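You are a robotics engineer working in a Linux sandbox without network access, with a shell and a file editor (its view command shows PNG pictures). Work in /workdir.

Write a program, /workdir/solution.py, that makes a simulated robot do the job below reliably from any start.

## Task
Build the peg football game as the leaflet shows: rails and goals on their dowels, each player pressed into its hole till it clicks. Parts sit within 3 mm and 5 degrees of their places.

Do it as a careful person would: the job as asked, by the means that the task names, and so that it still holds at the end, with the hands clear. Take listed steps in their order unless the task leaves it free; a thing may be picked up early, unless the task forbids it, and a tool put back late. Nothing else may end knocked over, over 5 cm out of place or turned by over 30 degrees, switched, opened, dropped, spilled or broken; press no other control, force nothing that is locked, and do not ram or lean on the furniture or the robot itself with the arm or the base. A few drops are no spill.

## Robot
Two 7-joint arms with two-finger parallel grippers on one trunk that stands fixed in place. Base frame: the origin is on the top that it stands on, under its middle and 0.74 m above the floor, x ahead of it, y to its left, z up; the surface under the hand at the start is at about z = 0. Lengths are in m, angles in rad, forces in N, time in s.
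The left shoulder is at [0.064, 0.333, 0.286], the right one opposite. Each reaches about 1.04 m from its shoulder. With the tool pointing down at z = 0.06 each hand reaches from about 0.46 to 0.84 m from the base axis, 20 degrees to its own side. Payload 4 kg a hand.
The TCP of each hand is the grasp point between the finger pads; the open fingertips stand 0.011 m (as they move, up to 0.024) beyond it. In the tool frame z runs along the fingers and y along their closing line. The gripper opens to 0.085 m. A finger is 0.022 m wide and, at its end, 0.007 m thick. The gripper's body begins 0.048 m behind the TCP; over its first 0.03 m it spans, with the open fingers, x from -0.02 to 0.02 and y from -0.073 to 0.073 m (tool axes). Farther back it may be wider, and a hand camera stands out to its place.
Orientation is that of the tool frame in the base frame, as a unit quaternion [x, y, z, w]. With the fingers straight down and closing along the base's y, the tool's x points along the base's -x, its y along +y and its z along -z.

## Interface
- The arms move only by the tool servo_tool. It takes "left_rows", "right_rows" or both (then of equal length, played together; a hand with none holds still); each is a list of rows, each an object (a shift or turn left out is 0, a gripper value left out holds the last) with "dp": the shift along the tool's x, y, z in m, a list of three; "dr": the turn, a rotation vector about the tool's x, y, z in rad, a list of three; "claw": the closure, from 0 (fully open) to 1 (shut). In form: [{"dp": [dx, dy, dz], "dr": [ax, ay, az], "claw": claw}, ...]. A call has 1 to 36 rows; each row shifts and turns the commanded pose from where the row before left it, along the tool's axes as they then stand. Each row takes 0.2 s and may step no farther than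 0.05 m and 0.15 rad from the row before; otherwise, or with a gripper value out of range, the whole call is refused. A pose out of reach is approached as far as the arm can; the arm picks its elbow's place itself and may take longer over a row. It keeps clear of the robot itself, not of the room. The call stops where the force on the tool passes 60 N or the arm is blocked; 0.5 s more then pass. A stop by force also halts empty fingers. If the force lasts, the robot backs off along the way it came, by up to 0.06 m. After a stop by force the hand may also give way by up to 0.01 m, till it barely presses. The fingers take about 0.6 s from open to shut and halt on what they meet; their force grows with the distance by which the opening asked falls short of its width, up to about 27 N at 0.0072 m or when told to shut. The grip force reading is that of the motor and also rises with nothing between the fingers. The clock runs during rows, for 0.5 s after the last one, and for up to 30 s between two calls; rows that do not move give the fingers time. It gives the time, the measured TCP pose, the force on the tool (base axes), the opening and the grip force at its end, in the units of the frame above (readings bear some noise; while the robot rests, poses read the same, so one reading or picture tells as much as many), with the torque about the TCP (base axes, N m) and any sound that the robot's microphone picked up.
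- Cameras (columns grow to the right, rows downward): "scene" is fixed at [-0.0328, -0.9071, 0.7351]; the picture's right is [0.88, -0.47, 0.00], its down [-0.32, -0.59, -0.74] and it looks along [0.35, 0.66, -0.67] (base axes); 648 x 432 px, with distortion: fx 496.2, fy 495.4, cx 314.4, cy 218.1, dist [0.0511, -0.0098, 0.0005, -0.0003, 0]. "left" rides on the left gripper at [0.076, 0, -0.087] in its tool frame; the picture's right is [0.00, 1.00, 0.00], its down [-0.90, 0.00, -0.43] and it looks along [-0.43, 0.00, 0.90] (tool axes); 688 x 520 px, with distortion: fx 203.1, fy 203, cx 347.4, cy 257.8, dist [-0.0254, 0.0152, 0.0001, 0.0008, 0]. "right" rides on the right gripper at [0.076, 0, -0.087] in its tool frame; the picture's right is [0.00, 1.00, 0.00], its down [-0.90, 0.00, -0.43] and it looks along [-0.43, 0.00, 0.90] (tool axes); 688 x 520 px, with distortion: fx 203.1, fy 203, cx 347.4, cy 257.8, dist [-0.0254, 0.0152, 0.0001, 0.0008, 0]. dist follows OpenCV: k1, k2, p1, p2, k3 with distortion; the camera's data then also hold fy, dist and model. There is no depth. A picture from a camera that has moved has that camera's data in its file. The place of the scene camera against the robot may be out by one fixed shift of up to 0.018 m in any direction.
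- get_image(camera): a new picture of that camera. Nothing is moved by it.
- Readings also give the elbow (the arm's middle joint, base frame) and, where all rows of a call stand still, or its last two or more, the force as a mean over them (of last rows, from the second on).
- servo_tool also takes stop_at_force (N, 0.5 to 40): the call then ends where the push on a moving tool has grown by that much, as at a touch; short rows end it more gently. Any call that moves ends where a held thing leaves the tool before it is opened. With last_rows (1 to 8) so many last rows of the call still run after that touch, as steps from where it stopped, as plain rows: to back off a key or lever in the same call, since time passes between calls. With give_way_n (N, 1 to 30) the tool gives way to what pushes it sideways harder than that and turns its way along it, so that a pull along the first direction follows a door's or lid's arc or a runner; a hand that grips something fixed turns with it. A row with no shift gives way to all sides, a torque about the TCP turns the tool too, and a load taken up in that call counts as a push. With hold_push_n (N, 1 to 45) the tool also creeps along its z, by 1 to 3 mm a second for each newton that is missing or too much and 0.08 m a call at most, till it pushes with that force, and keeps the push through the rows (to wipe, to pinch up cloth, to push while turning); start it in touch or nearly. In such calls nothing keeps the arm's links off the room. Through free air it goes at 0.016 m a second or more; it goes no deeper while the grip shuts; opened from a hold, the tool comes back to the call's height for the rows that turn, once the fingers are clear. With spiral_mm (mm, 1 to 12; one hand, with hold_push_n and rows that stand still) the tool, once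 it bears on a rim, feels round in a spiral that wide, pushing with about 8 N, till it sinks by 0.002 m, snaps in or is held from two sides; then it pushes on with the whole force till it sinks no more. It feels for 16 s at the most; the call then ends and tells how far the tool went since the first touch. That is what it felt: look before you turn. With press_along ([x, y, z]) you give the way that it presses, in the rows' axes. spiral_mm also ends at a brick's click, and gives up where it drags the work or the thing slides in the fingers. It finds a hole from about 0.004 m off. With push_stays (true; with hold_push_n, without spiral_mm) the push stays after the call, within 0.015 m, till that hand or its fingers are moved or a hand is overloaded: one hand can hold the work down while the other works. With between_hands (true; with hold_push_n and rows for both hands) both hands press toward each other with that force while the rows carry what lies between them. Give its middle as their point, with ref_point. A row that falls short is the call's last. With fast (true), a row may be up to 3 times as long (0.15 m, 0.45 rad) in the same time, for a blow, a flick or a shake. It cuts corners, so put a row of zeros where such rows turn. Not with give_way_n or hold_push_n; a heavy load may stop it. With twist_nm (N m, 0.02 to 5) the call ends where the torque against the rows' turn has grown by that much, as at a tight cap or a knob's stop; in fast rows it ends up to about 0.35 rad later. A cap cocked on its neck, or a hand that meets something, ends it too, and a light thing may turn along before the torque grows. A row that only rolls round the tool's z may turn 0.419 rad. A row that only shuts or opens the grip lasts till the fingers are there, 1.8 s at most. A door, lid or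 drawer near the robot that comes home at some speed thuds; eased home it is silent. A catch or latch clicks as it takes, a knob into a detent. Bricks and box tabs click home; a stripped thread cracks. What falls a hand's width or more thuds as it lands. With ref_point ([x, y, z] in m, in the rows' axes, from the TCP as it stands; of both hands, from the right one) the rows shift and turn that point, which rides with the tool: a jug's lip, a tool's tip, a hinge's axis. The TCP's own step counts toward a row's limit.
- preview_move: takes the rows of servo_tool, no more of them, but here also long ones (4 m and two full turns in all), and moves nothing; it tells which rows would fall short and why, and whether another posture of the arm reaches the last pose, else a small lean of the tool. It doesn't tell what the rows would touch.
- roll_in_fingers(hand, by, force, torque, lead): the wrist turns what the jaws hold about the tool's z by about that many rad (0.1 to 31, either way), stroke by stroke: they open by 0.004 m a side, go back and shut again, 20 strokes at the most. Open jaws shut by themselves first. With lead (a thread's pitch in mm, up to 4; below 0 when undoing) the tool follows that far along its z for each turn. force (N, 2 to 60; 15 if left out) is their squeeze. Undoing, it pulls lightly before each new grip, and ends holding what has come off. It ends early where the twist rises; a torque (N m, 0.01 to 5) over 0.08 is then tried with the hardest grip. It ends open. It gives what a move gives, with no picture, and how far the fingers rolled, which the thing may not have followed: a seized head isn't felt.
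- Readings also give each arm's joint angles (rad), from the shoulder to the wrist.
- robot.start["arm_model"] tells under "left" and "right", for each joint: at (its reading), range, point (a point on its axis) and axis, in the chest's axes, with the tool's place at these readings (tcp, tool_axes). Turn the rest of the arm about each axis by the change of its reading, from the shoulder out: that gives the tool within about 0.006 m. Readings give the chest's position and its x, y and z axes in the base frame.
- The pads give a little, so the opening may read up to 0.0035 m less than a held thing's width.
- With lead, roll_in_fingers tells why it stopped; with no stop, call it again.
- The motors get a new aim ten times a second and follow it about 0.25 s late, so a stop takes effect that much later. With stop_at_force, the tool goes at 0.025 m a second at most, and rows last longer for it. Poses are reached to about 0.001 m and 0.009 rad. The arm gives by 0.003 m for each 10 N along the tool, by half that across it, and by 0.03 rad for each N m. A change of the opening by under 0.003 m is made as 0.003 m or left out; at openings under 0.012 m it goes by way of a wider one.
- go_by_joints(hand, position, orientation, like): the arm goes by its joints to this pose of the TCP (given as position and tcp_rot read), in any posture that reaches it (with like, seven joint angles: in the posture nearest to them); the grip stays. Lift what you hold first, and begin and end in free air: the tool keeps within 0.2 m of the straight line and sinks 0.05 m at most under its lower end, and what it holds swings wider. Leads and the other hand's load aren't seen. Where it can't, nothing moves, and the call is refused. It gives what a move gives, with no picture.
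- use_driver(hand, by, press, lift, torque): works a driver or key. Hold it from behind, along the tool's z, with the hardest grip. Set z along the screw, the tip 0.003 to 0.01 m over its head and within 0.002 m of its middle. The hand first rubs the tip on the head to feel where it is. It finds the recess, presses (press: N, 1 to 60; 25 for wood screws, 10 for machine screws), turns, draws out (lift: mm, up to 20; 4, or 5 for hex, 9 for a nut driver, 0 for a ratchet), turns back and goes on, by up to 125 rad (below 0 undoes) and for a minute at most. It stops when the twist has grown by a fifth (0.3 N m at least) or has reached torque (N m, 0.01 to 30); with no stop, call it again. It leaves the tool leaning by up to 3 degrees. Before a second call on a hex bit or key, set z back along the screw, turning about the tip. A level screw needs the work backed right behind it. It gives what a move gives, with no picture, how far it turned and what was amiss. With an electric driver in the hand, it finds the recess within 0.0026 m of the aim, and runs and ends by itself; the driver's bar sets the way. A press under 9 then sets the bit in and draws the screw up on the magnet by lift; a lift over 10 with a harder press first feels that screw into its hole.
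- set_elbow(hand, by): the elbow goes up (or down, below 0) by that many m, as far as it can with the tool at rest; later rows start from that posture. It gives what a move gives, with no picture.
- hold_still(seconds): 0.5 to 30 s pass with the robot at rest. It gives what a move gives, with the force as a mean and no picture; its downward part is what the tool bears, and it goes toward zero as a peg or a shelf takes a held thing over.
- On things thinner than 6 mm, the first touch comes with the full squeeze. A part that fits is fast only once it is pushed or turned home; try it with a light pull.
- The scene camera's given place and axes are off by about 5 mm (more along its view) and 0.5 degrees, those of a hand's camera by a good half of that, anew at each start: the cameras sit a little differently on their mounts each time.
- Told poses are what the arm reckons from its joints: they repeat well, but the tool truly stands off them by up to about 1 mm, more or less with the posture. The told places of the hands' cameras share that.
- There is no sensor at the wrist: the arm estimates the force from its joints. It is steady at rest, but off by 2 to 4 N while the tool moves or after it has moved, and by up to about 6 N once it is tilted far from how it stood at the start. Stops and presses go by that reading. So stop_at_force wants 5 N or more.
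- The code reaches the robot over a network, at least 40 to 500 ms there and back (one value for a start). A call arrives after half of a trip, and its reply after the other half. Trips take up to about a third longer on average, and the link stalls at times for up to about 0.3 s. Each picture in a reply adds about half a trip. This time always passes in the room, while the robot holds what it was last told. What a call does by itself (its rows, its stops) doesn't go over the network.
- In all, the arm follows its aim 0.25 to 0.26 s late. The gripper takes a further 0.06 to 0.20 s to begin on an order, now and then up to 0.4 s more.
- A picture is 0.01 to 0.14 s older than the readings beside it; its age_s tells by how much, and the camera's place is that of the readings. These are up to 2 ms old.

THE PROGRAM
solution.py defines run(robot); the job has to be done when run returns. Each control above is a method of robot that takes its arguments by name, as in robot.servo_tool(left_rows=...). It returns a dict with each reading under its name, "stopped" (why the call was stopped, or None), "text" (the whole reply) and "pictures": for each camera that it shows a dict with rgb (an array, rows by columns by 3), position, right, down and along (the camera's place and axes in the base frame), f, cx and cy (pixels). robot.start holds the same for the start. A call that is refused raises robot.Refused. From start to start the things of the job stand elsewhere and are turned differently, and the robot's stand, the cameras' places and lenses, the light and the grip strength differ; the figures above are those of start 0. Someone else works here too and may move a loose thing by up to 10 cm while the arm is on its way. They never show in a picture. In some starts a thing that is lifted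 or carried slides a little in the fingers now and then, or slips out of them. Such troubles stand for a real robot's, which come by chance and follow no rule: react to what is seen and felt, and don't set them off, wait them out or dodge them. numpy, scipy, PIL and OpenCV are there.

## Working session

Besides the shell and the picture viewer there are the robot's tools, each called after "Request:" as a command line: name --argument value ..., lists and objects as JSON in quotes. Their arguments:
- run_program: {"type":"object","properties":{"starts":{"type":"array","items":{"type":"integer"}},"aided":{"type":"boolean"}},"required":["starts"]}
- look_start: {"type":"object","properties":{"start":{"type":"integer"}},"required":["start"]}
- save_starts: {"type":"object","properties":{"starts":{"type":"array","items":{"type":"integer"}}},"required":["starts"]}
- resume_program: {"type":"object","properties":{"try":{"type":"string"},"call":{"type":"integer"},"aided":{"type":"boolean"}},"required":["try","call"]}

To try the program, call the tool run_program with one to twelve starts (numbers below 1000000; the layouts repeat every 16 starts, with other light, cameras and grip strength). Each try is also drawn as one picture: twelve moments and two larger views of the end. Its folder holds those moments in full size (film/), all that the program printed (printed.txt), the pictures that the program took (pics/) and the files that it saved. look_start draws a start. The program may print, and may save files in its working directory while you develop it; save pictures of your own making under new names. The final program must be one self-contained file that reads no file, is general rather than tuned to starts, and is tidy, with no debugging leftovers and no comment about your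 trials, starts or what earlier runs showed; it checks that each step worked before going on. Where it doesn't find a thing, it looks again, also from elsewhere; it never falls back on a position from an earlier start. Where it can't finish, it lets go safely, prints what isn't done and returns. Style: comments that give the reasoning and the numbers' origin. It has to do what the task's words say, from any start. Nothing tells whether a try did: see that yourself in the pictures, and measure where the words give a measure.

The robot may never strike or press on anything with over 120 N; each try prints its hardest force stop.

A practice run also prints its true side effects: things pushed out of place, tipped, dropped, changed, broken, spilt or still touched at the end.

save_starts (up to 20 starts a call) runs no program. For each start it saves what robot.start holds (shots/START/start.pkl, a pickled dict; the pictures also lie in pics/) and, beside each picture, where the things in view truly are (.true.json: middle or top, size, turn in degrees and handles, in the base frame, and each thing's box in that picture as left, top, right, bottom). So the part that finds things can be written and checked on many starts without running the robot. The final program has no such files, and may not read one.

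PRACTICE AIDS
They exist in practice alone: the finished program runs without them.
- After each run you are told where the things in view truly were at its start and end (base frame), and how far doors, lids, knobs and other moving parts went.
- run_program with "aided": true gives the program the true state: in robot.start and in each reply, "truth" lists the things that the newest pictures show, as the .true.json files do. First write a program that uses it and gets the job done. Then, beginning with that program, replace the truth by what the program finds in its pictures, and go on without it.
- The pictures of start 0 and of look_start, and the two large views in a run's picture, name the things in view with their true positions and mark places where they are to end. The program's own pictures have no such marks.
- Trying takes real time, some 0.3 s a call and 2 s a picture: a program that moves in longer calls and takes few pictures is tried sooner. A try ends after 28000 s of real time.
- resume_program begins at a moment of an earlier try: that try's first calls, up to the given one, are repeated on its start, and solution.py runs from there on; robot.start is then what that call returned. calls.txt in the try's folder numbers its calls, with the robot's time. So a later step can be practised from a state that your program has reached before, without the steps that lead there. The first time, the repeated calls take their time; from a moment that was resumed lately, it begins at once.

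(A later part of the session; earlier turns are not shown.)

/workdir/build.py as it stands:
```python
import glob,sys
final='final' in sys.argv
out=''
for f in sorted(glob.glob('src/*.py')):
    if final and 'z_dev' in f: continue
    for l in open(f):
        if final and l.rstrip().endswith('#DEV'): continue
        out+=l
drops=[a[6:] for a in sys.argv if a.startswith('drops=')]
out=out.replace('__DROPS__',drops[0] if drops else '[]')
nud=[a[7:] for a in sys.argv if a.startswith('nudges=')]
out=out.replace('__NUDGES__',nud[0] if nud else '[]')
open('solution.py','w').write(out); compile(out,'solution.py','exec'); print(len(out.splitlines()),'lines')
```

```bash
cd /workdir && ls && ls runs | tail -30 && ls keep | tail -5 && df -h . | tail -1 && cp -r src src_v7 && python3 build.py final && wc solution.py
```

```text
ba1.py
ba2.py
ba3.py
base.py
build.py
cache
cam.py
cases.py
col.py
e1.py
e2.py
e3.py
e4.py
e5.py
ed.py
ev.py
exp.py
ff.py
g1.py
keep
kin.py
lg.py
log.py
nts.py
oor.py
pics
pl.py
pm.py
pp.py
rp.py
runs
shots
slip.py
solution.py
src
src_v2
src_v3
src_v4
src_v5
src_v6
st.py
start0
t1.py
t10.py
t11.py
t12.py
t13.py
t14.py
t15.py
t16.py
t17.py
t2.py
t3.py
t4.py
t5.py
t6.py
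t7.py
t8.py
t9.py
t_find.py
t_kin.py
t_plan.py
tr.py
truth.py
v
x1.py
x10.py
x11.py
x12.py
x13.py
x14.py
x15.py
x16.py
x17.py
x2.py
x3.py
x4.py
x5.py
x6.py
x7.py
x8.py
x9.py
018_start58
018_start59
018_start60
018_start61
018_start62
018_start63
019_start64
019_start65
019_start66
019_start67
019_start68
019_start69
019_start70
019_start71
019_start72
019_start73
019_start74
019_start75
020_start75
021_start75
022_start75
023_start76
023_start77
023_start78
023_start79
023_start81
023_start83
023_start85
023_start90
023_start91
019_start71
019_start72
019_start73
019_start74
019_start75
/dev/vda        252G   13G   69G  16% /
2164 lines
  2164  14714 111772 solution.py
```

```bash
cd /workdir && cat nts.py lg.py pp.py build.py ed.py; ls runs/023_start78 runs/023_start78/pics | head -30
```

```text
import sys,re,glob
run=sys.argv[1]; a=int(sys.argv[2]) if len(sys.argv)>2 else 0; z=int(sys.argv[3]) if len(sys.argv)>3 else 10**9
full=len(sys.argv)>2
d=(glob.glob(f'keep/{run}')+glob.glob(f'runs/{run}'))[0]; last=None
for l in open(d+'/notes.txt'):
    m=re.match(r'\[(\d+) \d+s p(\d+)\] (.*)',l)
    if not m or not a<=int(m[1])<=z: continue
    t=m[3].replace(' mm on the board','')
    if not full and not (t.startswith(('##','fallen','DROP','forgot','offered','short','stopped')) or t.startswith('plan') and ('to place' not in t or re.search(r'tilts \[ ?[3-9]\d',t))): continue
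    if t==last: continue
    last=t; print(f'{m[1]} p{m[2]}',re.sub(r' +',' ',t)[:230])
import pickle,sys,glob,numpy as np
np.set_printoptions(suppress=True,precision=3,linewidth=220)
d=(glob.glob(f'runs/{sys.argv[1]}')+glob.glob(f'runs/{sys.argv[1]}*'))[0]; L=pickle.load(open(d+'/log.pkl','rb'))
for i in range(int(sys.argv[2]),min(int(sys.argv[3])+1,len(L))):
    n,k,r=L[i]
    h='left' if ('left_rows' in k or k.get('camera')=='left' or k.get('hand')=='left') else 'right'
    if n=='servo_tool': print(i,h[0],len(k[h+'_rows']),{a:b for a,b in k.items() if 'rows' not in a},r['time_s'],np.array(r[h+'_position']),'F',r[h+'_contact_force'],'gap',r[h+'_finger_gap'],np.array(r[h+'_joint angles']),r.get('heard') or '',(r['stopped'] or '')[:80], r['text'][:int(sys.argv[4])] if len(sys.argv)>4 else '')
    else: print(i,n,r['text'][:150].replace('\n',' ') if n!='get_image' else '')
# pp.py RUN p1 p2 ... : sheet of program pictures
import sys,glob,cv2,numpy as np
run=sys.argv[1]; d=(glob.glob(f'keep/{run}')+glob.glob(f'runs/{run}'))[0]
F=[f for f in sorted(glob.glob(d+'/pics/*.png'),key=lambda f:int(f.split('/')[-1].split('_')[0])) if not f.split('/')[-1].startswith('000_')]
ims=[]
for p in sys.argv[2:]:
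    im=cv2.imread(F[int(p)-1]); im=cv2.resize(im,(688,520)); cv2.putText(im,p,(5,20),0,0.7,(0,255,255),2); ims.append(im)
if len(ims)%2 and len(ims)>1: ims.append(ims[0]*0)
cv2.imwrite('v/a.png',np.vstack([np.hstack(ims[k:k+2]) for k in range(0,len(ims),2)]))
import glob,sys
final='final' in sys.argv
out=''
for f in sorted(glob.glob('src/*.py')):
    if final and 'z_dev' in f: continue
    for l in open(f):
        if final and l.rstrip().endswith('#DEV'): continue
        out+=l
drops=[a[6:] for a in sys.argv if a.startswith('drops=')]
out=out.replace('__DROPS__',drops[0] if drops else '[]')
nud=[a[7:] for a in sys.argv if a.startswith('nudges=')]
out=out.replace('__NUDGES__',nud[0] if nud else '[]')
open('solution.py','w').write(out); compile(out,'solution.py','exec'); print(len(out.splitlines()),'lines')
def sub(f,a,b):
    f='src/'+f; s=open(f).read(); assert s.count(a)==1,(f,s.count(a),a); open(f,'w').write(s.replace(a,b))
def cut(f,a,z,b):
    """replace from the start of a up to (not including) z; z None: to the end"""
    f='src/'+f; s=open(f).read(); assert s.count(a)==1,(f,s.count(a),a); i=s.index(a); j=len(s) if z is None else s.index(z,i+1); open(f,'w').write(s[:i]+b+s[j:])
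runs/023_start78:
calls.txt
film
film.png
log.pkl
notes.txt
pics
printed.txt
snaps.pkl
solution.py

runs/023_start78/pics:
000_left.json
000_left.png
000_right.json
000_right.png
000_scene.json
000_scene.png
006_right.json
006_right.png
008_right.json
008_right.png
011_right.json
011_right.png
013_right.json
013_right.png
017_right.json
017_right.png
020_right.json
020_right.png
```

```bash
cd /workdir && for d in runs/023_*; do cp -r $d keep/; done; cat src/a_head.py src/h_job.py
```

```text
"""Builds the peg football game: red players, blue players, goals, end rails, side rails.

Every part goes through the same cycle: find it with a hand camera, pick the hand and grip that
reach both the part and its place, measure part and board in one picture just over the place,
feel it in, press it home and look whether it sits. Lengths are in m, angles in rad, forces in N.
"""
import collections
import copy
import itertools

import cv2
import numpy as np
from scipy.optimize import least_squares
from scipy.spatial.transform import Rotation

MM = 0.001
UP = np.array([0.0, 0.0, 1.0])
DOWN = np.diag([1.0, -1.0, -1.0, 1.0])             # turns a frame so that its z points down

# ------------------------------------------------------------------------------------------------
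# The game. Sizes are measured on close pictures of the parts. The board's frame lies in the middle
# of its top, x toward the blue end.
# ------------------------------------------------------------------------------------------------
BOARD_HALF = np.array([165, 110]) * MM
BOARD_TOP = 22 * MM                                # over the table
TRAY_FLOOR, TRAY_RIM = 4 * MM, 14 * MM
TRAYS = {"orange": (208, 295), "teal": (220, 320)}         # their sizes in mm
RACK_TOP = 15 * MM                                 # the block in which the players stand
RACK_RIM = 17 * MM                                 # it reaches this far beyond the outer ones
PITCH_HALF = np.array([147.6, 92.7]) * MM          # middles of the white lines
BOX_FRONT, BOX_HALF, CIRCLE = 88 * MM, 49.2 * MM, 27.3 * MM
ENGAGE = 10 * MM                                   # length of a player's peg and of a dowel

# The leaflet's steps 2 to 6 in their order, places as in its view from above: part, x and y in mm,
# turn. A goal's own x points to its net, which faces away from the pitch.
STEPS = [
    ("red player", [(-105, 0, 0), (-65, 55, 0), (-45, 0, 0), (-65, -55, 0), (20, -55, 0), (65, 55, 0)]),
    ("blue player", [(105, 0, 0), (65, -55, 0), (45, 0, 0), (20, 55, 0), (-20, 55, 0), (-20, -55, 0)]),
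    ("goal", [(-137.5, 0, np.pi), (137.5, 0, 0)]),
    ("end rail", [(-158, 0, np.pi / 2), (158, 0, np.pi / 2)]),
    ("side rail", [(0, -103, 0), (0, 103, 0)]),
]

# ------------------------------------------------------------------------------------------------
# The hand (from the robot's data sheet; the fingertips' reach from touching the board)
# ------------------------------------------------------------------------------------------------
FULL_GAP = 85.2 * MM
FINGER_HALF = 11 * MM


def tip_reach(gap):
    """How far the fingertips stand beyond the TCP: the linkage draws them back as they open."""
    return np.interp(gap / MM, [0, 15, 32, 50, 65, 76, 85], [22.8, 22.8, 22.0, 20.1, 17.1, 14.0, 10.0]) * MM


def hand_boxes(gap, stroke=0.0):
    """The hand as boxes (low and high corner, tool axes): the body, and each finger's pad with its
    `stroke` inward, backing and linkage. Their sizes are read off their outline in the hand's picture."""
    g, tip = gap / 2, tip_reach(gap)
    boxes = [((-0.022, -0.075, -0.08), (0.022, 0.075, -0.046))]
    for inner, outer, half, back, front in ((-0.0004 - stroke, 0.009, 0.0118, -0.02, tip + 0.0007),
                                            (0.003, 0.017, 0.012, -0.02, tip - 0.01),
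                                            (-0.002, 0.045, 0.02, -0.05, tip - 0.036)):
        boxes += [((-half, g + inner, back), (half, g + outer, front)),
                  ((-half, -g - outer, back), (half, -g - inner, front))]
    return np.array(boxes)


class Trouble(Exception):
    """A step did not work out; the caller looks again and starts it anew."""


# ------------------------------------------------------------------------------------------------
# Poses are 4 x 4 matrices
# ------------------------------------------------------------------------------------------------
def pose(p=(0, 0, 0), turn=(0, 0, 0)):
    T = np.eye(4)
    T[:3, :3] = Rotation.from_rotvec(turn).as_matrix()
    T[:3, 3] = p
    return T


def flat(x, y, z, yaw=0.0):
    return pose((x, y, z), (0, 0, yaw))


def hand_at(p, heading, lean=0.0):
    """The tool at p, pointing down, its camera toward `heading`; `lean` lowers the camera's side."""
    return flat(*p, heading) @ pose(turn=(0, lean, 0)) @ DOWN


def about(point, move):
    """A move whose turn is about a point."""
    return pose(point) @ move @ pose(-np.asarray(point))


def inv(T):
    return np.linalg.inv(T)


def apply(T, points):
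    return np.asarray(points) @ T[:3, :3].T + T[:3, 3]


def apply_each(poses, points):
    return points @ poses[:, :3, :3].transpose(0, 2, 1) + poses[:, None, :3, 3]


def shifted(T, by):
    return pose(by) @ T


def turn_of(T):
    return Rotation.from_matrix(T[:3, :3]).as_rotvec()


def yaw_of(T):
    return np.arctan2(T[1, 0] - T[0, 1], T[0, 0] + T[1, 1])


def tilt_of(T):
    return np.arccos(np.clip(T[2, 2], -1, 1))


def upright(T):
    return T[..., 2, 2] > 0.7


def levelled(T, up):
    """A pose turned by the least angle that makes one of its own directions point up."""
    now = T[:3, :3] @ up
    return about(T[:3, 3], pose(turn=unit(np.cross(now, UP)) * np.arccos(np.clip(now[2], -1, 1)))) @ T


def wrap(angle):
    return (angle + np.pi) % (2 * np.pi) - np.pi


def norm(v):
    return np.linalg.norm(v, axis=-1)


def dot(a, b):
    return (a * b).sum(-1)


def unit(v):
    return v / np.maximum(norm(v), 1e-12)[..., None]


def ramp(v, lo, hi):
    return np.clip((v - lo) / (hi - lo), 0, 1)


def steps(low, high, step):
    return np.arange(low, high + step / 2, step)




# ------------------------------------------------------------------------------------------------
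# The job
# ------------------------------------------------------------------------------------------------
ATTEMPTS = 10                                   # a fallen part may take three grips, and each may miss
POOR = 13.0                                     # more than standing a player up and seating it costs
TOLERANCE = 3 * MM                              # from the task


class Builder:
    def __init__(self, robot):
        self.robot = robot
        self.arms = [Arm(robot, "right"), Arm(robot, "left")]
        self.arm = None                         # the one at work; the other is parked
        self.scene = Scene()
        self.load = None                        # the part in the hand
        self.losses = []                        # shapes and spots of the parts that went missing
        self.sought = None                      # the shape of one that has not been looked for yet
        self.dropped = False
        self.vain = collections.Counter()       # searches of the whole table that found nothing
        self.board_lost = True
        self.first_views = [arm.view_of(robot.start["pictures"][arm.name]) for arm in self.arms]

    # ---- looking ----

    def use(self, arm):
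        for other in self.arms:
            if other is not arm:
                other.park()
        self.arm = arm

    def sweep(self):
        """Pictures of the whole table, from three directions about each shoulder."""
        for arm in sorted(self.arms, key=lambda a: a is not self.arm):
            for azimuth in np.array([0.0, -0.75, 0.75]) * np.sign(arm.shoulder[1]):
                self.use(arm)
                spot = arm.shoulder + (0.26 * np.cos(azimuth), 0.26 * np.sin(azimuth), -0.07)
                arm.travel(hand_at(spot, azimuth), gap=FULL_GAP)
                yield arm.look()

    def overviews(self, spot):
        """Pictures from 0.19 m over a spot, which then lies amid what the open fingers leave in
        sight, with a whole side rail around it. Up to three, from headings far apart."""
        headings, room = np.radians(np.arange(0, 360, 20)), self.scene.room()

        def options(arm):
            out = (spot - arm.shoulder) * (1, 1, 0)
            middle = (arm.shoulder + unit(out) * np.clip(norm(out), 0.22, 0.6)) * (1, 1, 0) + 0.19 * UP
            tools = np.array([hand_at(middle, heading) for heading in headings])
            costs = pose_costs(arm, room, tools, FULL_GAP) + 20 * norm((middle - spot)[:2])
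            return np.median(costs) + 0.7 * (arm is not self.arm), arm, tools, costs

        _, arm, tools, costs = min(map(options, self.arms), key=lambda option: option[0])
        self.calibrate(arm)
        costs += 0.1 * np.abs(wrap(headings - yaw_of(arm.tool @ DOWN)))
        taken = []
        for i in np.argsort(costs):
            if costs[i] < IMPOSSIBLE and all(abs(wrap(headings[i] - h)) > 1.6 for h in taken) and arm.can_follow([tools[i]]):
                taken.append(headings[i])
                arm.travel(tools[i], gap=FULL_GAP)
                yield arm.look()

    def find_the_board(self):
        """In the first pictures, or later where it was; then all over the table."""
        near = self.first_views[::-1] if self.scene.board is None else self.overviews(self.scene.board[:3, 3])
        for view in itertools.chain(near, self.sweep()):
            board = find_board(view, BOARD_TOP)
            if board is not None:
                self.scene.board, self.board_lost = board, False
                return
        raise Trouble("the board is not to be seen")

    def board_in(self, view):
        """Measures the board anew; someone may have moved it."""
        board = fit_board(view, self.scene.board)
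        if board is None and not self.load:
            board = find_board(view, BOARD_TOP)
        if board is None:
            self.board_lost = True
            raise Trouble("the board is not where it was")
        self.scene.board = board
        return board

    def calibrate(self, arm):
        """Before an arm's first work: pictures of the board from three headings tell the camera's
        sideways place on the hand; two heights and the board's known level tell the rest."""
        self.use(arm)
        if arm.calibrated or self.board_lost:
            return
        views, boards = [], []
        middle = self.scene.board[:3, 3]
        out = unit((middle - arm.shoulder) * (1, 1, 0))
        azimuth = np.arctan2(out[1], out[0])
        for turn, along, height in ((1.6, 0.03, 0.15), (0, -0.03, 0.19), (0, 0, 0.1), (-1.6, 0.03, 0.15)):
            spot = middle + along * out + height * UP
            arm.travel(arm.raised(hand_at(spot, azimuth + turn), 0), gap=FULL_GAP)
            views.append(arm.look())
            boards.append(self.board_in(views[-1]))
        mount, board, miss = calibrate(views, boards)
        if miss > 0.8:
            raise Trouble("the board moved while it was measured")
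        arm.mount, arm.calibrated, self.scene.board = mount, True, board

    def leads(self, kin):
        """Spots at which parts of these kinds may be: where one went missing, where they were laid
        out, where pictures of the whole table seem to show some, and at last a grid all around."""
        scene = self.scene
        lost = [spot for shape, spot in self.losses[::-1] if shape in kin][:2]
        homes = [T[:3, 3] for shape, T in scene.homes if shape in kin]
        yield from lost
        if homes:
            yield np.mean(homes, 0)
        for view in () if lost else itertools.chain(self.first_views, self.sweep()):
            spots = [T[:3, 3] for shape in kin if scene.missing(shape) for T in sightings(view, shape)]
            spots = [spot for spot in spots if not over_block(scene.board, BOARD_HALF + 0.01, spot)]
            if spots:
                yield np.median(spots, 0)
        middle = (lost + homes + [scene.board[:3, 3]])[0]
        grid = [np.array([x, y, 0]) for x in (0.1, 0.3, 0.5) for y in steps(-0.7, 0.7, 0.2) if np.hypot(x, y) > 0.2]
        yield from sorted(grid, key=lambda spot: norm(spot - middle))[:10]

    def look_at(self, spot, kin):
        """Notes the parts of these kinds around a spot. Returns spots that want a closer look."""
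        scene, views = self.scene, []
        for view in self.overviews(spot):
            views.append(view)
            # A lying player can pass for a standing one, so after a fall the lying are sought first.
            if len(views) > 1 and not self.dropped:
                scene.take_stock(views, kin)
                if not any(map(scene.missing, kin)):
                    break
        if len(views) < 2:
            return []
        hints = scene.note_strays(views, kin) if self.losses and any(map(scene.missing, kin)) else []
        if any(map(scene.missing, kin)):
            scene.take_stock(views, kin)
        # A part that has moved may lie against a tray's rim.
        if self.losses:
            scene.note_trays(views)
        return [hint for hint in hints if norm((hint - spot)[:2]) > 0.06]

    def look_for(self, shape):
        """Looks until the loose parts of a kind are all known, and if it can, those that lie among them."""
        kin = [other for other in SHAPES.values() if other.sort == shape.sort]
        if self.vain[shape] >= 2 or not self.scene.missing(shape):
            return
        for spot in self.leads(kin):
            for hint in self.look_at(spot, kin)[:1]:
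                if self.scene.missing(shape):
                    self.look_at(hint, kin)
            if not self.scene.missing(shape):
                return
        self.vain[shape] += 1

    def miss(self, shape, spot):
        self.losses.append((shape, spot))
        self.sought = shape

    def lose(self, part, why):
        """Forgets where a part is; the next search begins where it was."""
        self.scene.loose.remove(part)
        self.miss(part.shape, part.middle)
        raise Trouble(f"the {part.shape.name} {why}")

    # ---- taking a part ----

    def options(self, parts, ways):
        """The best hands and grips that take one of these parts and have a way on; if all are poor, also
        the pushes that free one. What has been tried before on a part as it lies comes last."""
        scene, options = self.scene, []
        ways = {hold: way for hold, way in ways.items() if way.cost < np.inf}

        def offer(cost, arm, grip, part, T, way):
            cost += way.cost + grip.cost + 0.7 * (arm is not self.arm) + scene.tries(part) + 2 * scene.tries(part, grip)
            if cost < 2 * IMPOSSIBLE:
                options.append((cost, arm, grip, part, T, way))

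        for part in parts:
            room = scene.room(part)
            for (arm, grip), way in ways.items():
                (cost,), (T,) = best_turns(arm, grip, room, part.shape, [part.T], taking=True)
                offer(cost, arm, grip, part, T, way)
        if ways and all(option[0] > POOR for option in options):
            for part in [part for part in parts if not (part.shape.sort == "player" and upright(part.T))]:
                for arm, push, way in shoves(scene, self.arms, part, ways):
                    offer(0, arm, push, part, part.T, way)
        return sorted(options, key=lambda option: option[0])[:20]

    def plans(self, place):
< truncated lines 349-532 >
...     note("in hand", change[:3, 3] / MM, np.degrees(turn_of(change)), round(best.share, 2), best.count, arm.gap / MM, "" if well else "BAD")  #DEV
        if best.share > 0.6:
            part.held = inv(arm.tool) @ new
        return well

    def bring(self, goal, level=CARRY_LEVEL):
        """Travels with the held part."""
        arm, load = self.arm, balls_of(self.load.shape, self.load.held)[:, :3]
        way = self.scene.room().swerved(arm.route(arm.aim, goal, arm.roll, level)[0], load)
        arm.go([*arm.raised(way, 0), goal])

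    def set_down(self, T):
        """Sets the held part down in a pose, by feel."""
        arm, part = self.arm, self.load
        self.bring(arm.raised(T @ inv(part.held), CARRY_LEVEL))
        self.in_hand(arm.look())
        tool = T @ inv(part.held)
        if not arm.play([shifted(tool, 0.014 * UP), shifted(tool, 3 * MM * UP)], step=0.004, stop_at_force=6):
            arm.push_down(8 * MM, 5)
        note("set down", (arm.tool[:3, 3] - tool[:3, 3]) / MM, arm.force)  #DEV
        if part.shape.sort == "player" and not part.stray and arm.tool[2, 3] > tool[2, 3] + ENGAGE / 2:
            arm.feel_for_hole()
        arm.let_go(part.grip.opening)
        self.load, part.T = None, T
        self.scene.loose.append(part)
        arm.go([shifted(arm.aim, part.shape.height * UP)], step=0.01)

    def hand_over(self, way):
        """Passes the held rail to the other hand, and returns that hand's way."""
        giver, part = self.arm, self.load
        taker, grip, turn, onward = way.taker
        meeting, given = way.T @ inv(part.held), part.grip
        self.bring(self.level(meeting), level=meeting[2, 3])
        giver.go([meeting])
        T = giver.tool @ part.held @ turn
        far, near = (T @ pose(distance * UP) @ grip.tool for distance in (0.12, 0.035))
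        taker.travel(far, level=far[2, 3], gap=40 * MM)
        try:
            taker.go([near])
            # It may have slid and turned between the giver's pads.
            pads = apply(inv(T) @ giver.tool, (0, 0, 0.012))
            poses = [T @ about(pads, flat(0, y, 0, yaw)) for y in steps(-10, 10, 1) * MM for yaw in steps(-0.15, 0.15, 0.015)]
            best = seek([taker.look()], part.shape, poses, (2 * MM, MM, MM, 0.01, 0.01, 0.01))
            note("offered", (inv(T) @ best.T)[:3, 3] / MM, np.degrees(turn_of(inv(T) @ best.T)), round(best.share, 2), best.count)  #DEV
            if best.share < 0.55:
                raise Trouble("the rail is not where it was offered")
            taker.go([best.T @ pose(0.025 * UP) @ grip.tool])
            taker.lower(best.T @ grip.tool)
            if not self.shut_on(taker, part, grip, best.T):
                raise Trouble("the other hand did not get hold of the rail")
        except Trouble:
            taker.play([far])
            raise
        self.arm = taker
        stops = self.scene.stops(part) or [levelled(part.T, UP)]
        costs, turned = best_turns(taker, grip, self.scene.room(), part.shape, stops)
        part.T = turned[costs.argmin()]             # where it goes if it has to be put back
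        giver.let_go(40 * MM)
        giver.go([shifted(giver.aim, 0.1 * way.T[:3, :3] @ given.up)], step=0.02)
        giver.park()
        taker.go([self.level(taker.aim)])
        return onward

    # ---- putting it in ----

    def put(self, place, seat):
        """Feels the held part onto its dowels or into its hole, pushes it down and lets go."""
        arm, part, shape = self.arm, self.load, place.shape
        player, side_rail = shape.sort == "player", shape.name == "side rail"

        def measure(shift=0.0):
            view = arm.look()
            self.in_hand(view)
            return self.board_in(view) @ seat @ flat(shift, 0, 0) @ inv(part.held)

        # An end rail sits only 2.5 mm behind its goal, so it comes down 5 mm farther out.
        out = 5 * MM * unit(self.scene.board[:3, :3] @ seat[:3, 3]) * (shape.name == "end rail")
        # A side rail meets the end rails' tops before its dowels.
        left = shape.height if side_rail else ENGAGE
        self.bring(arm.raised(shifted(self.scene.board @ seat @ inv(part.held), out), CARRY_LEVEL))
        arm.lower(shifted(measure(), out + (left + 6 * MM) * UP))
        # It has just 0.5 mm of play at each end; if it catches there, it is tried a little along itself.
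        shifts = iter(np.array([1.2, -1.2, 2.4, -2.4]) * MM if side_rail else ())
        shift, misses, arm.clicked = 0.0, 0, False
        while True:
            home = measure(shift)
            arm.settle(shifted(home, (left + 4 * MM) * UP), apply(part.held, shape.joints))
            arm.push_down(left + 8 * MM, 6, 1.5 * MM)
            left = arm.tool[2, 3] - home[2, 3]
            note("stage 1", (arm.tool[:3, 3] - home[:3, 3]) / MM, arm.force, arm.clicked, arm.reply[arm.name + "_ft_torque"])  #DEV
            # A peg sticks as soon as its chamfer is in; the dowels are a sliding fit.
            if left < (ENGAGE - 1.4 * MM if player else 3 * MM):
                break
            further = next(shifts, None) if left > ENGAGE + MM else None
            shift, misses = (shift, misses + 1) if further is None else (further, misses)
            if misses >= 2 and further is None:
                arm.feel_for_hole()
                left = arm.tool[2, 3] - home[2, 3]
                note("after spiral", (arm.tool[:3, 3] - home[:3, 3]) / MM)  #DEV
                if left < (ENGAGE - 1.4 * MM if player else 7 * MM):
                    break
            if misses >= 4:
                raise Trouble(f"the {shape.name} does not go in")
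            arm.rise(5 * MM)
        if player:
            arm.press_straight(home, 25, -1.5 * MM)      # the pads slip beyond about 20 N
        elif left > 1.5 * MM:
            arm.push_down(left + 6 * MM, 12)
            note("stage 2", (arm.tool[:3, 3] - home[:3, 3]) / MM, arm.force, arm.clicked)  #DEV
        arm.let_go(part.grip.opening)
        self.load, place.filled = None, True
        place.done = place.clicked = player and arm.clicked

    def pressing_pose(self, place, spot):
        """The shut fingertips on a spot, with the hand that can get there. A leaning tool touches
        it with the tips' low edge."""
        options = [(heading, lean) for lean in LEANS for heading in np.radians(np.arange(0, 360, 15))]
        tools = [hand_at(spot, heading, lean)
                 @ pose((-np.sign(lean) * (FINGER_HALF - 0.5 * MM) * (abs(lean) > 0.2), 0, -tip_reach(0)))
                 for heading, lean in options]
        for arm in sorted(self.arms, key=lambda a: a is not self.arm):
            extra = [6 * lean ** 2 + 0.1 * abs(wrap(heading - yaw_of(arm.tool @ DOWN))) for heading, lean in options]
            costs = pose_costs(arm, self.scene.room(place), tools, 0) + extra
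            for i in np.argsort(costs)[:60:4]:
                if costs[i] < IMPOSSIBLE:
                    self.use(arm)
                    if arm.can_follow([tools[i]]):
                        note("pressing pose", arm.name, np.degrees(options[i]), round(costs[i], 2))  #DEV
                        return tools[i]
        raise Trouble("no hand reaches its top")

    def lean_of(self, place):
        """How far the head of a player that is not yet home stands beside its place."""
        view = self.arm.look()
        seat, leans = self.board_in(view) @ place.seat, np.radians(steps(-8, 8, 2))
        poses = [seat @ about(place.shape.joints[0], pose(z * UP, (a, b, 0)))
                 for z in steps(0, 10, 1) * MM for a in leans for b in leans]
        best = seek([view], place.shape, poses, (0.4 * MM, 0.4 * MM, 2 * MM, 0.04, 0.04, 0.005))
        note("seat", (inv(seat) @ best.T)[:3, 3] / MM, np.degrees(turn_of(inv(seat) @ best.T)), round(best.share, 2), best.count)  #DEV
        return (apply(best.T, place.shape.tops[0]) - apply(seat, place.shape.tops[0])) * (1, 1, 0) * (best.share > 0.6)

    def press(self, place, top):
        """Presses a part home with the shut fingertips, which take more force than the pads' friction.
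        Returns how far its top then stands above where it should be."""
        loose_peg = place.shape.sort == "player" and not place.clicked
        # A player that leans is met where its head is, and drawn upright.
        off = self.lean_of(place) if loose_peg else np.zeros(3)
        home = self.pressing_pose(place, apply(self.scene.board @ place.seat, top))
        arm = self.arm
        arm.go([arm.raised(arm.aim, 0.11)])
        arm.travel(shifted(home, off + 0.016 * UP), level=0.11, gap=0)
        arm.clicked = False
        if loose_peg:
            arm.settle(shifted(home, off + 0.012 * UP), np.zeros((1, 3)))
            arm.push_down(0.018, 6)
            arm.press_straight(pose(np.append(arm.tool[:2, 3] - off[:2], home[2, 3])), 45, -2 * TOLERANCE)
            place.clicked = arm.clicked
        else:
            arm.push_down(0.024, 15, 2 * MM)
        height = arm.tool[2, 3] - home[2, 3]
        note("pressed", (arm.tool[:3, 3] - home[:3, 3]) / MM, arm.force, arm.clicked)  #DEV
        arm.go([shifted(home, 0.02 * UP)])
        return height

    def secure(self, place):
        """Presses a part home and feels whether it sits. One that doesn't counts as loose again."""
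        heights = [self.press(place, top) for top in place.shape.tops]
        player = place.shape.sort == "player"
        if min(heights) < -1.5 * TOLERANCE or max(heights) > TOLERANCE and not player:
            place.filled = place.clicked = False
            self.miss(place.shape, apply(self.scene.board, place.seat[:3, 3]))
            raise Trouble("it does not sit on its place")
        # One that stands right down under the full push has clicked unheard, amid some other sound.
        place.clicked |= max(heights) < MM
        if player and not place.clicked:
            raise Trouble("it has not clicked yet")
        place.done = True

    # ---- the whole ----

    def recover(self):
        """Brings the hands and the knowledge of the scene in order after a step that went wrong."""
        arm, part = self.arm, self.load
        for other in self.arms:
            other.back_off()
        if part and arm.gap < part.grip.width - PADS_GIVE:
            note("DROPPED", part.shape.name, arm.tool[:3, 3] / MM)  #DEV
            self.load, self.dropped = None, True
            self.miss(part.shape, apply(arm.tool, part.held[:3, 3]))
            arm.go([arm.raised(arm.aim, CARRY_LEVEL)])
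        elif part:
            self.use(arm)
            arm.rise(0.016, step=0.005)
            self.set_down(part.T)
        if arm and arm.wound_up:
            arm.park()
        if self.board_lost:
            self.find_the_board()
        if self.sought:
            shape, self.sought = self.sought, None
            self.look_for(shape)

    def attempt(self, name, action, *arguments):
        """Runs an action from an orderly state; a trouble is printed and left to the next attempt."""
        try:
            self.recover()
            action(*arguments)
        except (Trouble, self.robot.Refused) as trouble:
            print(f"{name}: {trouble}")

    def carry(self, place):
        """Brings a part to a place, or one stop nearer to it."""
        if not self.scene.parts(place.shape):
            self.look_for(place.shape)
        part, way = self.choose(place)
        arm, board = self.arm, self.scene.board
        if way.taker:
            self.calibrate(way.taker[0])
        self.calibrate(arm)
        if isinstance(part.grip, Push):
            return self.shove(part, way)
        self.take(part)
        if way.taker:
            way = self.hand_over(way)
        if way.place:
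            self.put(place, inv(board) @ way.T)
        else:
            part.stray = True
            self.set_down(way.T)

    def fill(self, place):
        # A player that slipped as it went in may already stick in its hole.
        for part in self.scene.parts(place.shape):
            off = apply(inv(self.scene.board @ place.seat), part.T[:3, 3])
            if place.shape.sort == "player" and upright(part.T) and norm(off[:2]) < TOLERANCE and off[2] < 0.7 * ENGAGE:
                self.scene.loose.remove(part)
                place.filled = True
        if not place.filled:
            self.carry(place)
        if place.filled and not place.done:
            self.secure(place)

    def build(self):
        """The leaflet's steps in their order. A place that keeps failing waits till the others of
        its step are filled; the next step begins only when this one is whole."""
        for step in self.scene.steps:
            for place in 2 * step:
                for _ in range(ATTEMPTS):
                    if not place.done:
                        self.attempt(place.name, self.fill, place)
            if not all(place.done for place in step):
                return False
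        return True

    def inspect(self):
        """Looks over the whole game once more. A part that no picture bears out will be felt for."""
        doubtful = self.scene.places
        for view in self.overviews(self.scene.board[:3, 3]):
            board = self.board_in(view)
            fits = {place: fit([view], place.shape, board @ place.seat, (MM, MM, MM, 0, 0, 0.01)) for place in doubtful}
            note("inspect", *[f"{f.share:.2f}/{f.count}/{norm(f.T[:3, 3] - apply(board, p.seat[:3, 3])) / MM:.1f}" for p, f in fits.items()])  #DEV
            doubtful = [place for place, best in fits.items() if best.share < 0.5 or best.count < 30
                        or norm(best.T[:3, 3] - apply(board, place.seat[:3, 3])) > 2 * MM]
            if not doubtful:
                break
        for place in doubtful:
            place.done = False

    def finish(self):
        """Puts back what the hand still holds, or else lowers it where it is; takes both hands away."""
        for _ in range(3):
            try:
                if self.load:
                    self.recover()
                for arm in self.arms:
                    arm.back_off()
                    arm.park()
                return
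            except (Trouble, self.robot.Refused) as trouble:
                print(trouble)
                if self.load:
                    self.arm.push_down(self.arm.tool[2, 3], 6, 4 * MM)
                    self.arm.set_gap(self.load.grip.opening)
                    self.load = None


def run(robot):
    robot = Log(robot)  #DEV
    builder = Builder(robot)
    hook(builder); nudging(builder)  #DEV
    try:
        for shape in reversed(SHAPES.values()):
            builder.attempt(f"the {shape.name}s", builder.look_for, shape)
        if builder.build():
            builder.attempt("the last look", builder.inspect)
            builder.build()
    finally:
        builder.finish()
        robot.save()  #DEV
    undone = [place.name for place in builder.scene.places if not place.done]
    print("Not done: " + "; ".join(undone) if undone else "The game is built.")
```

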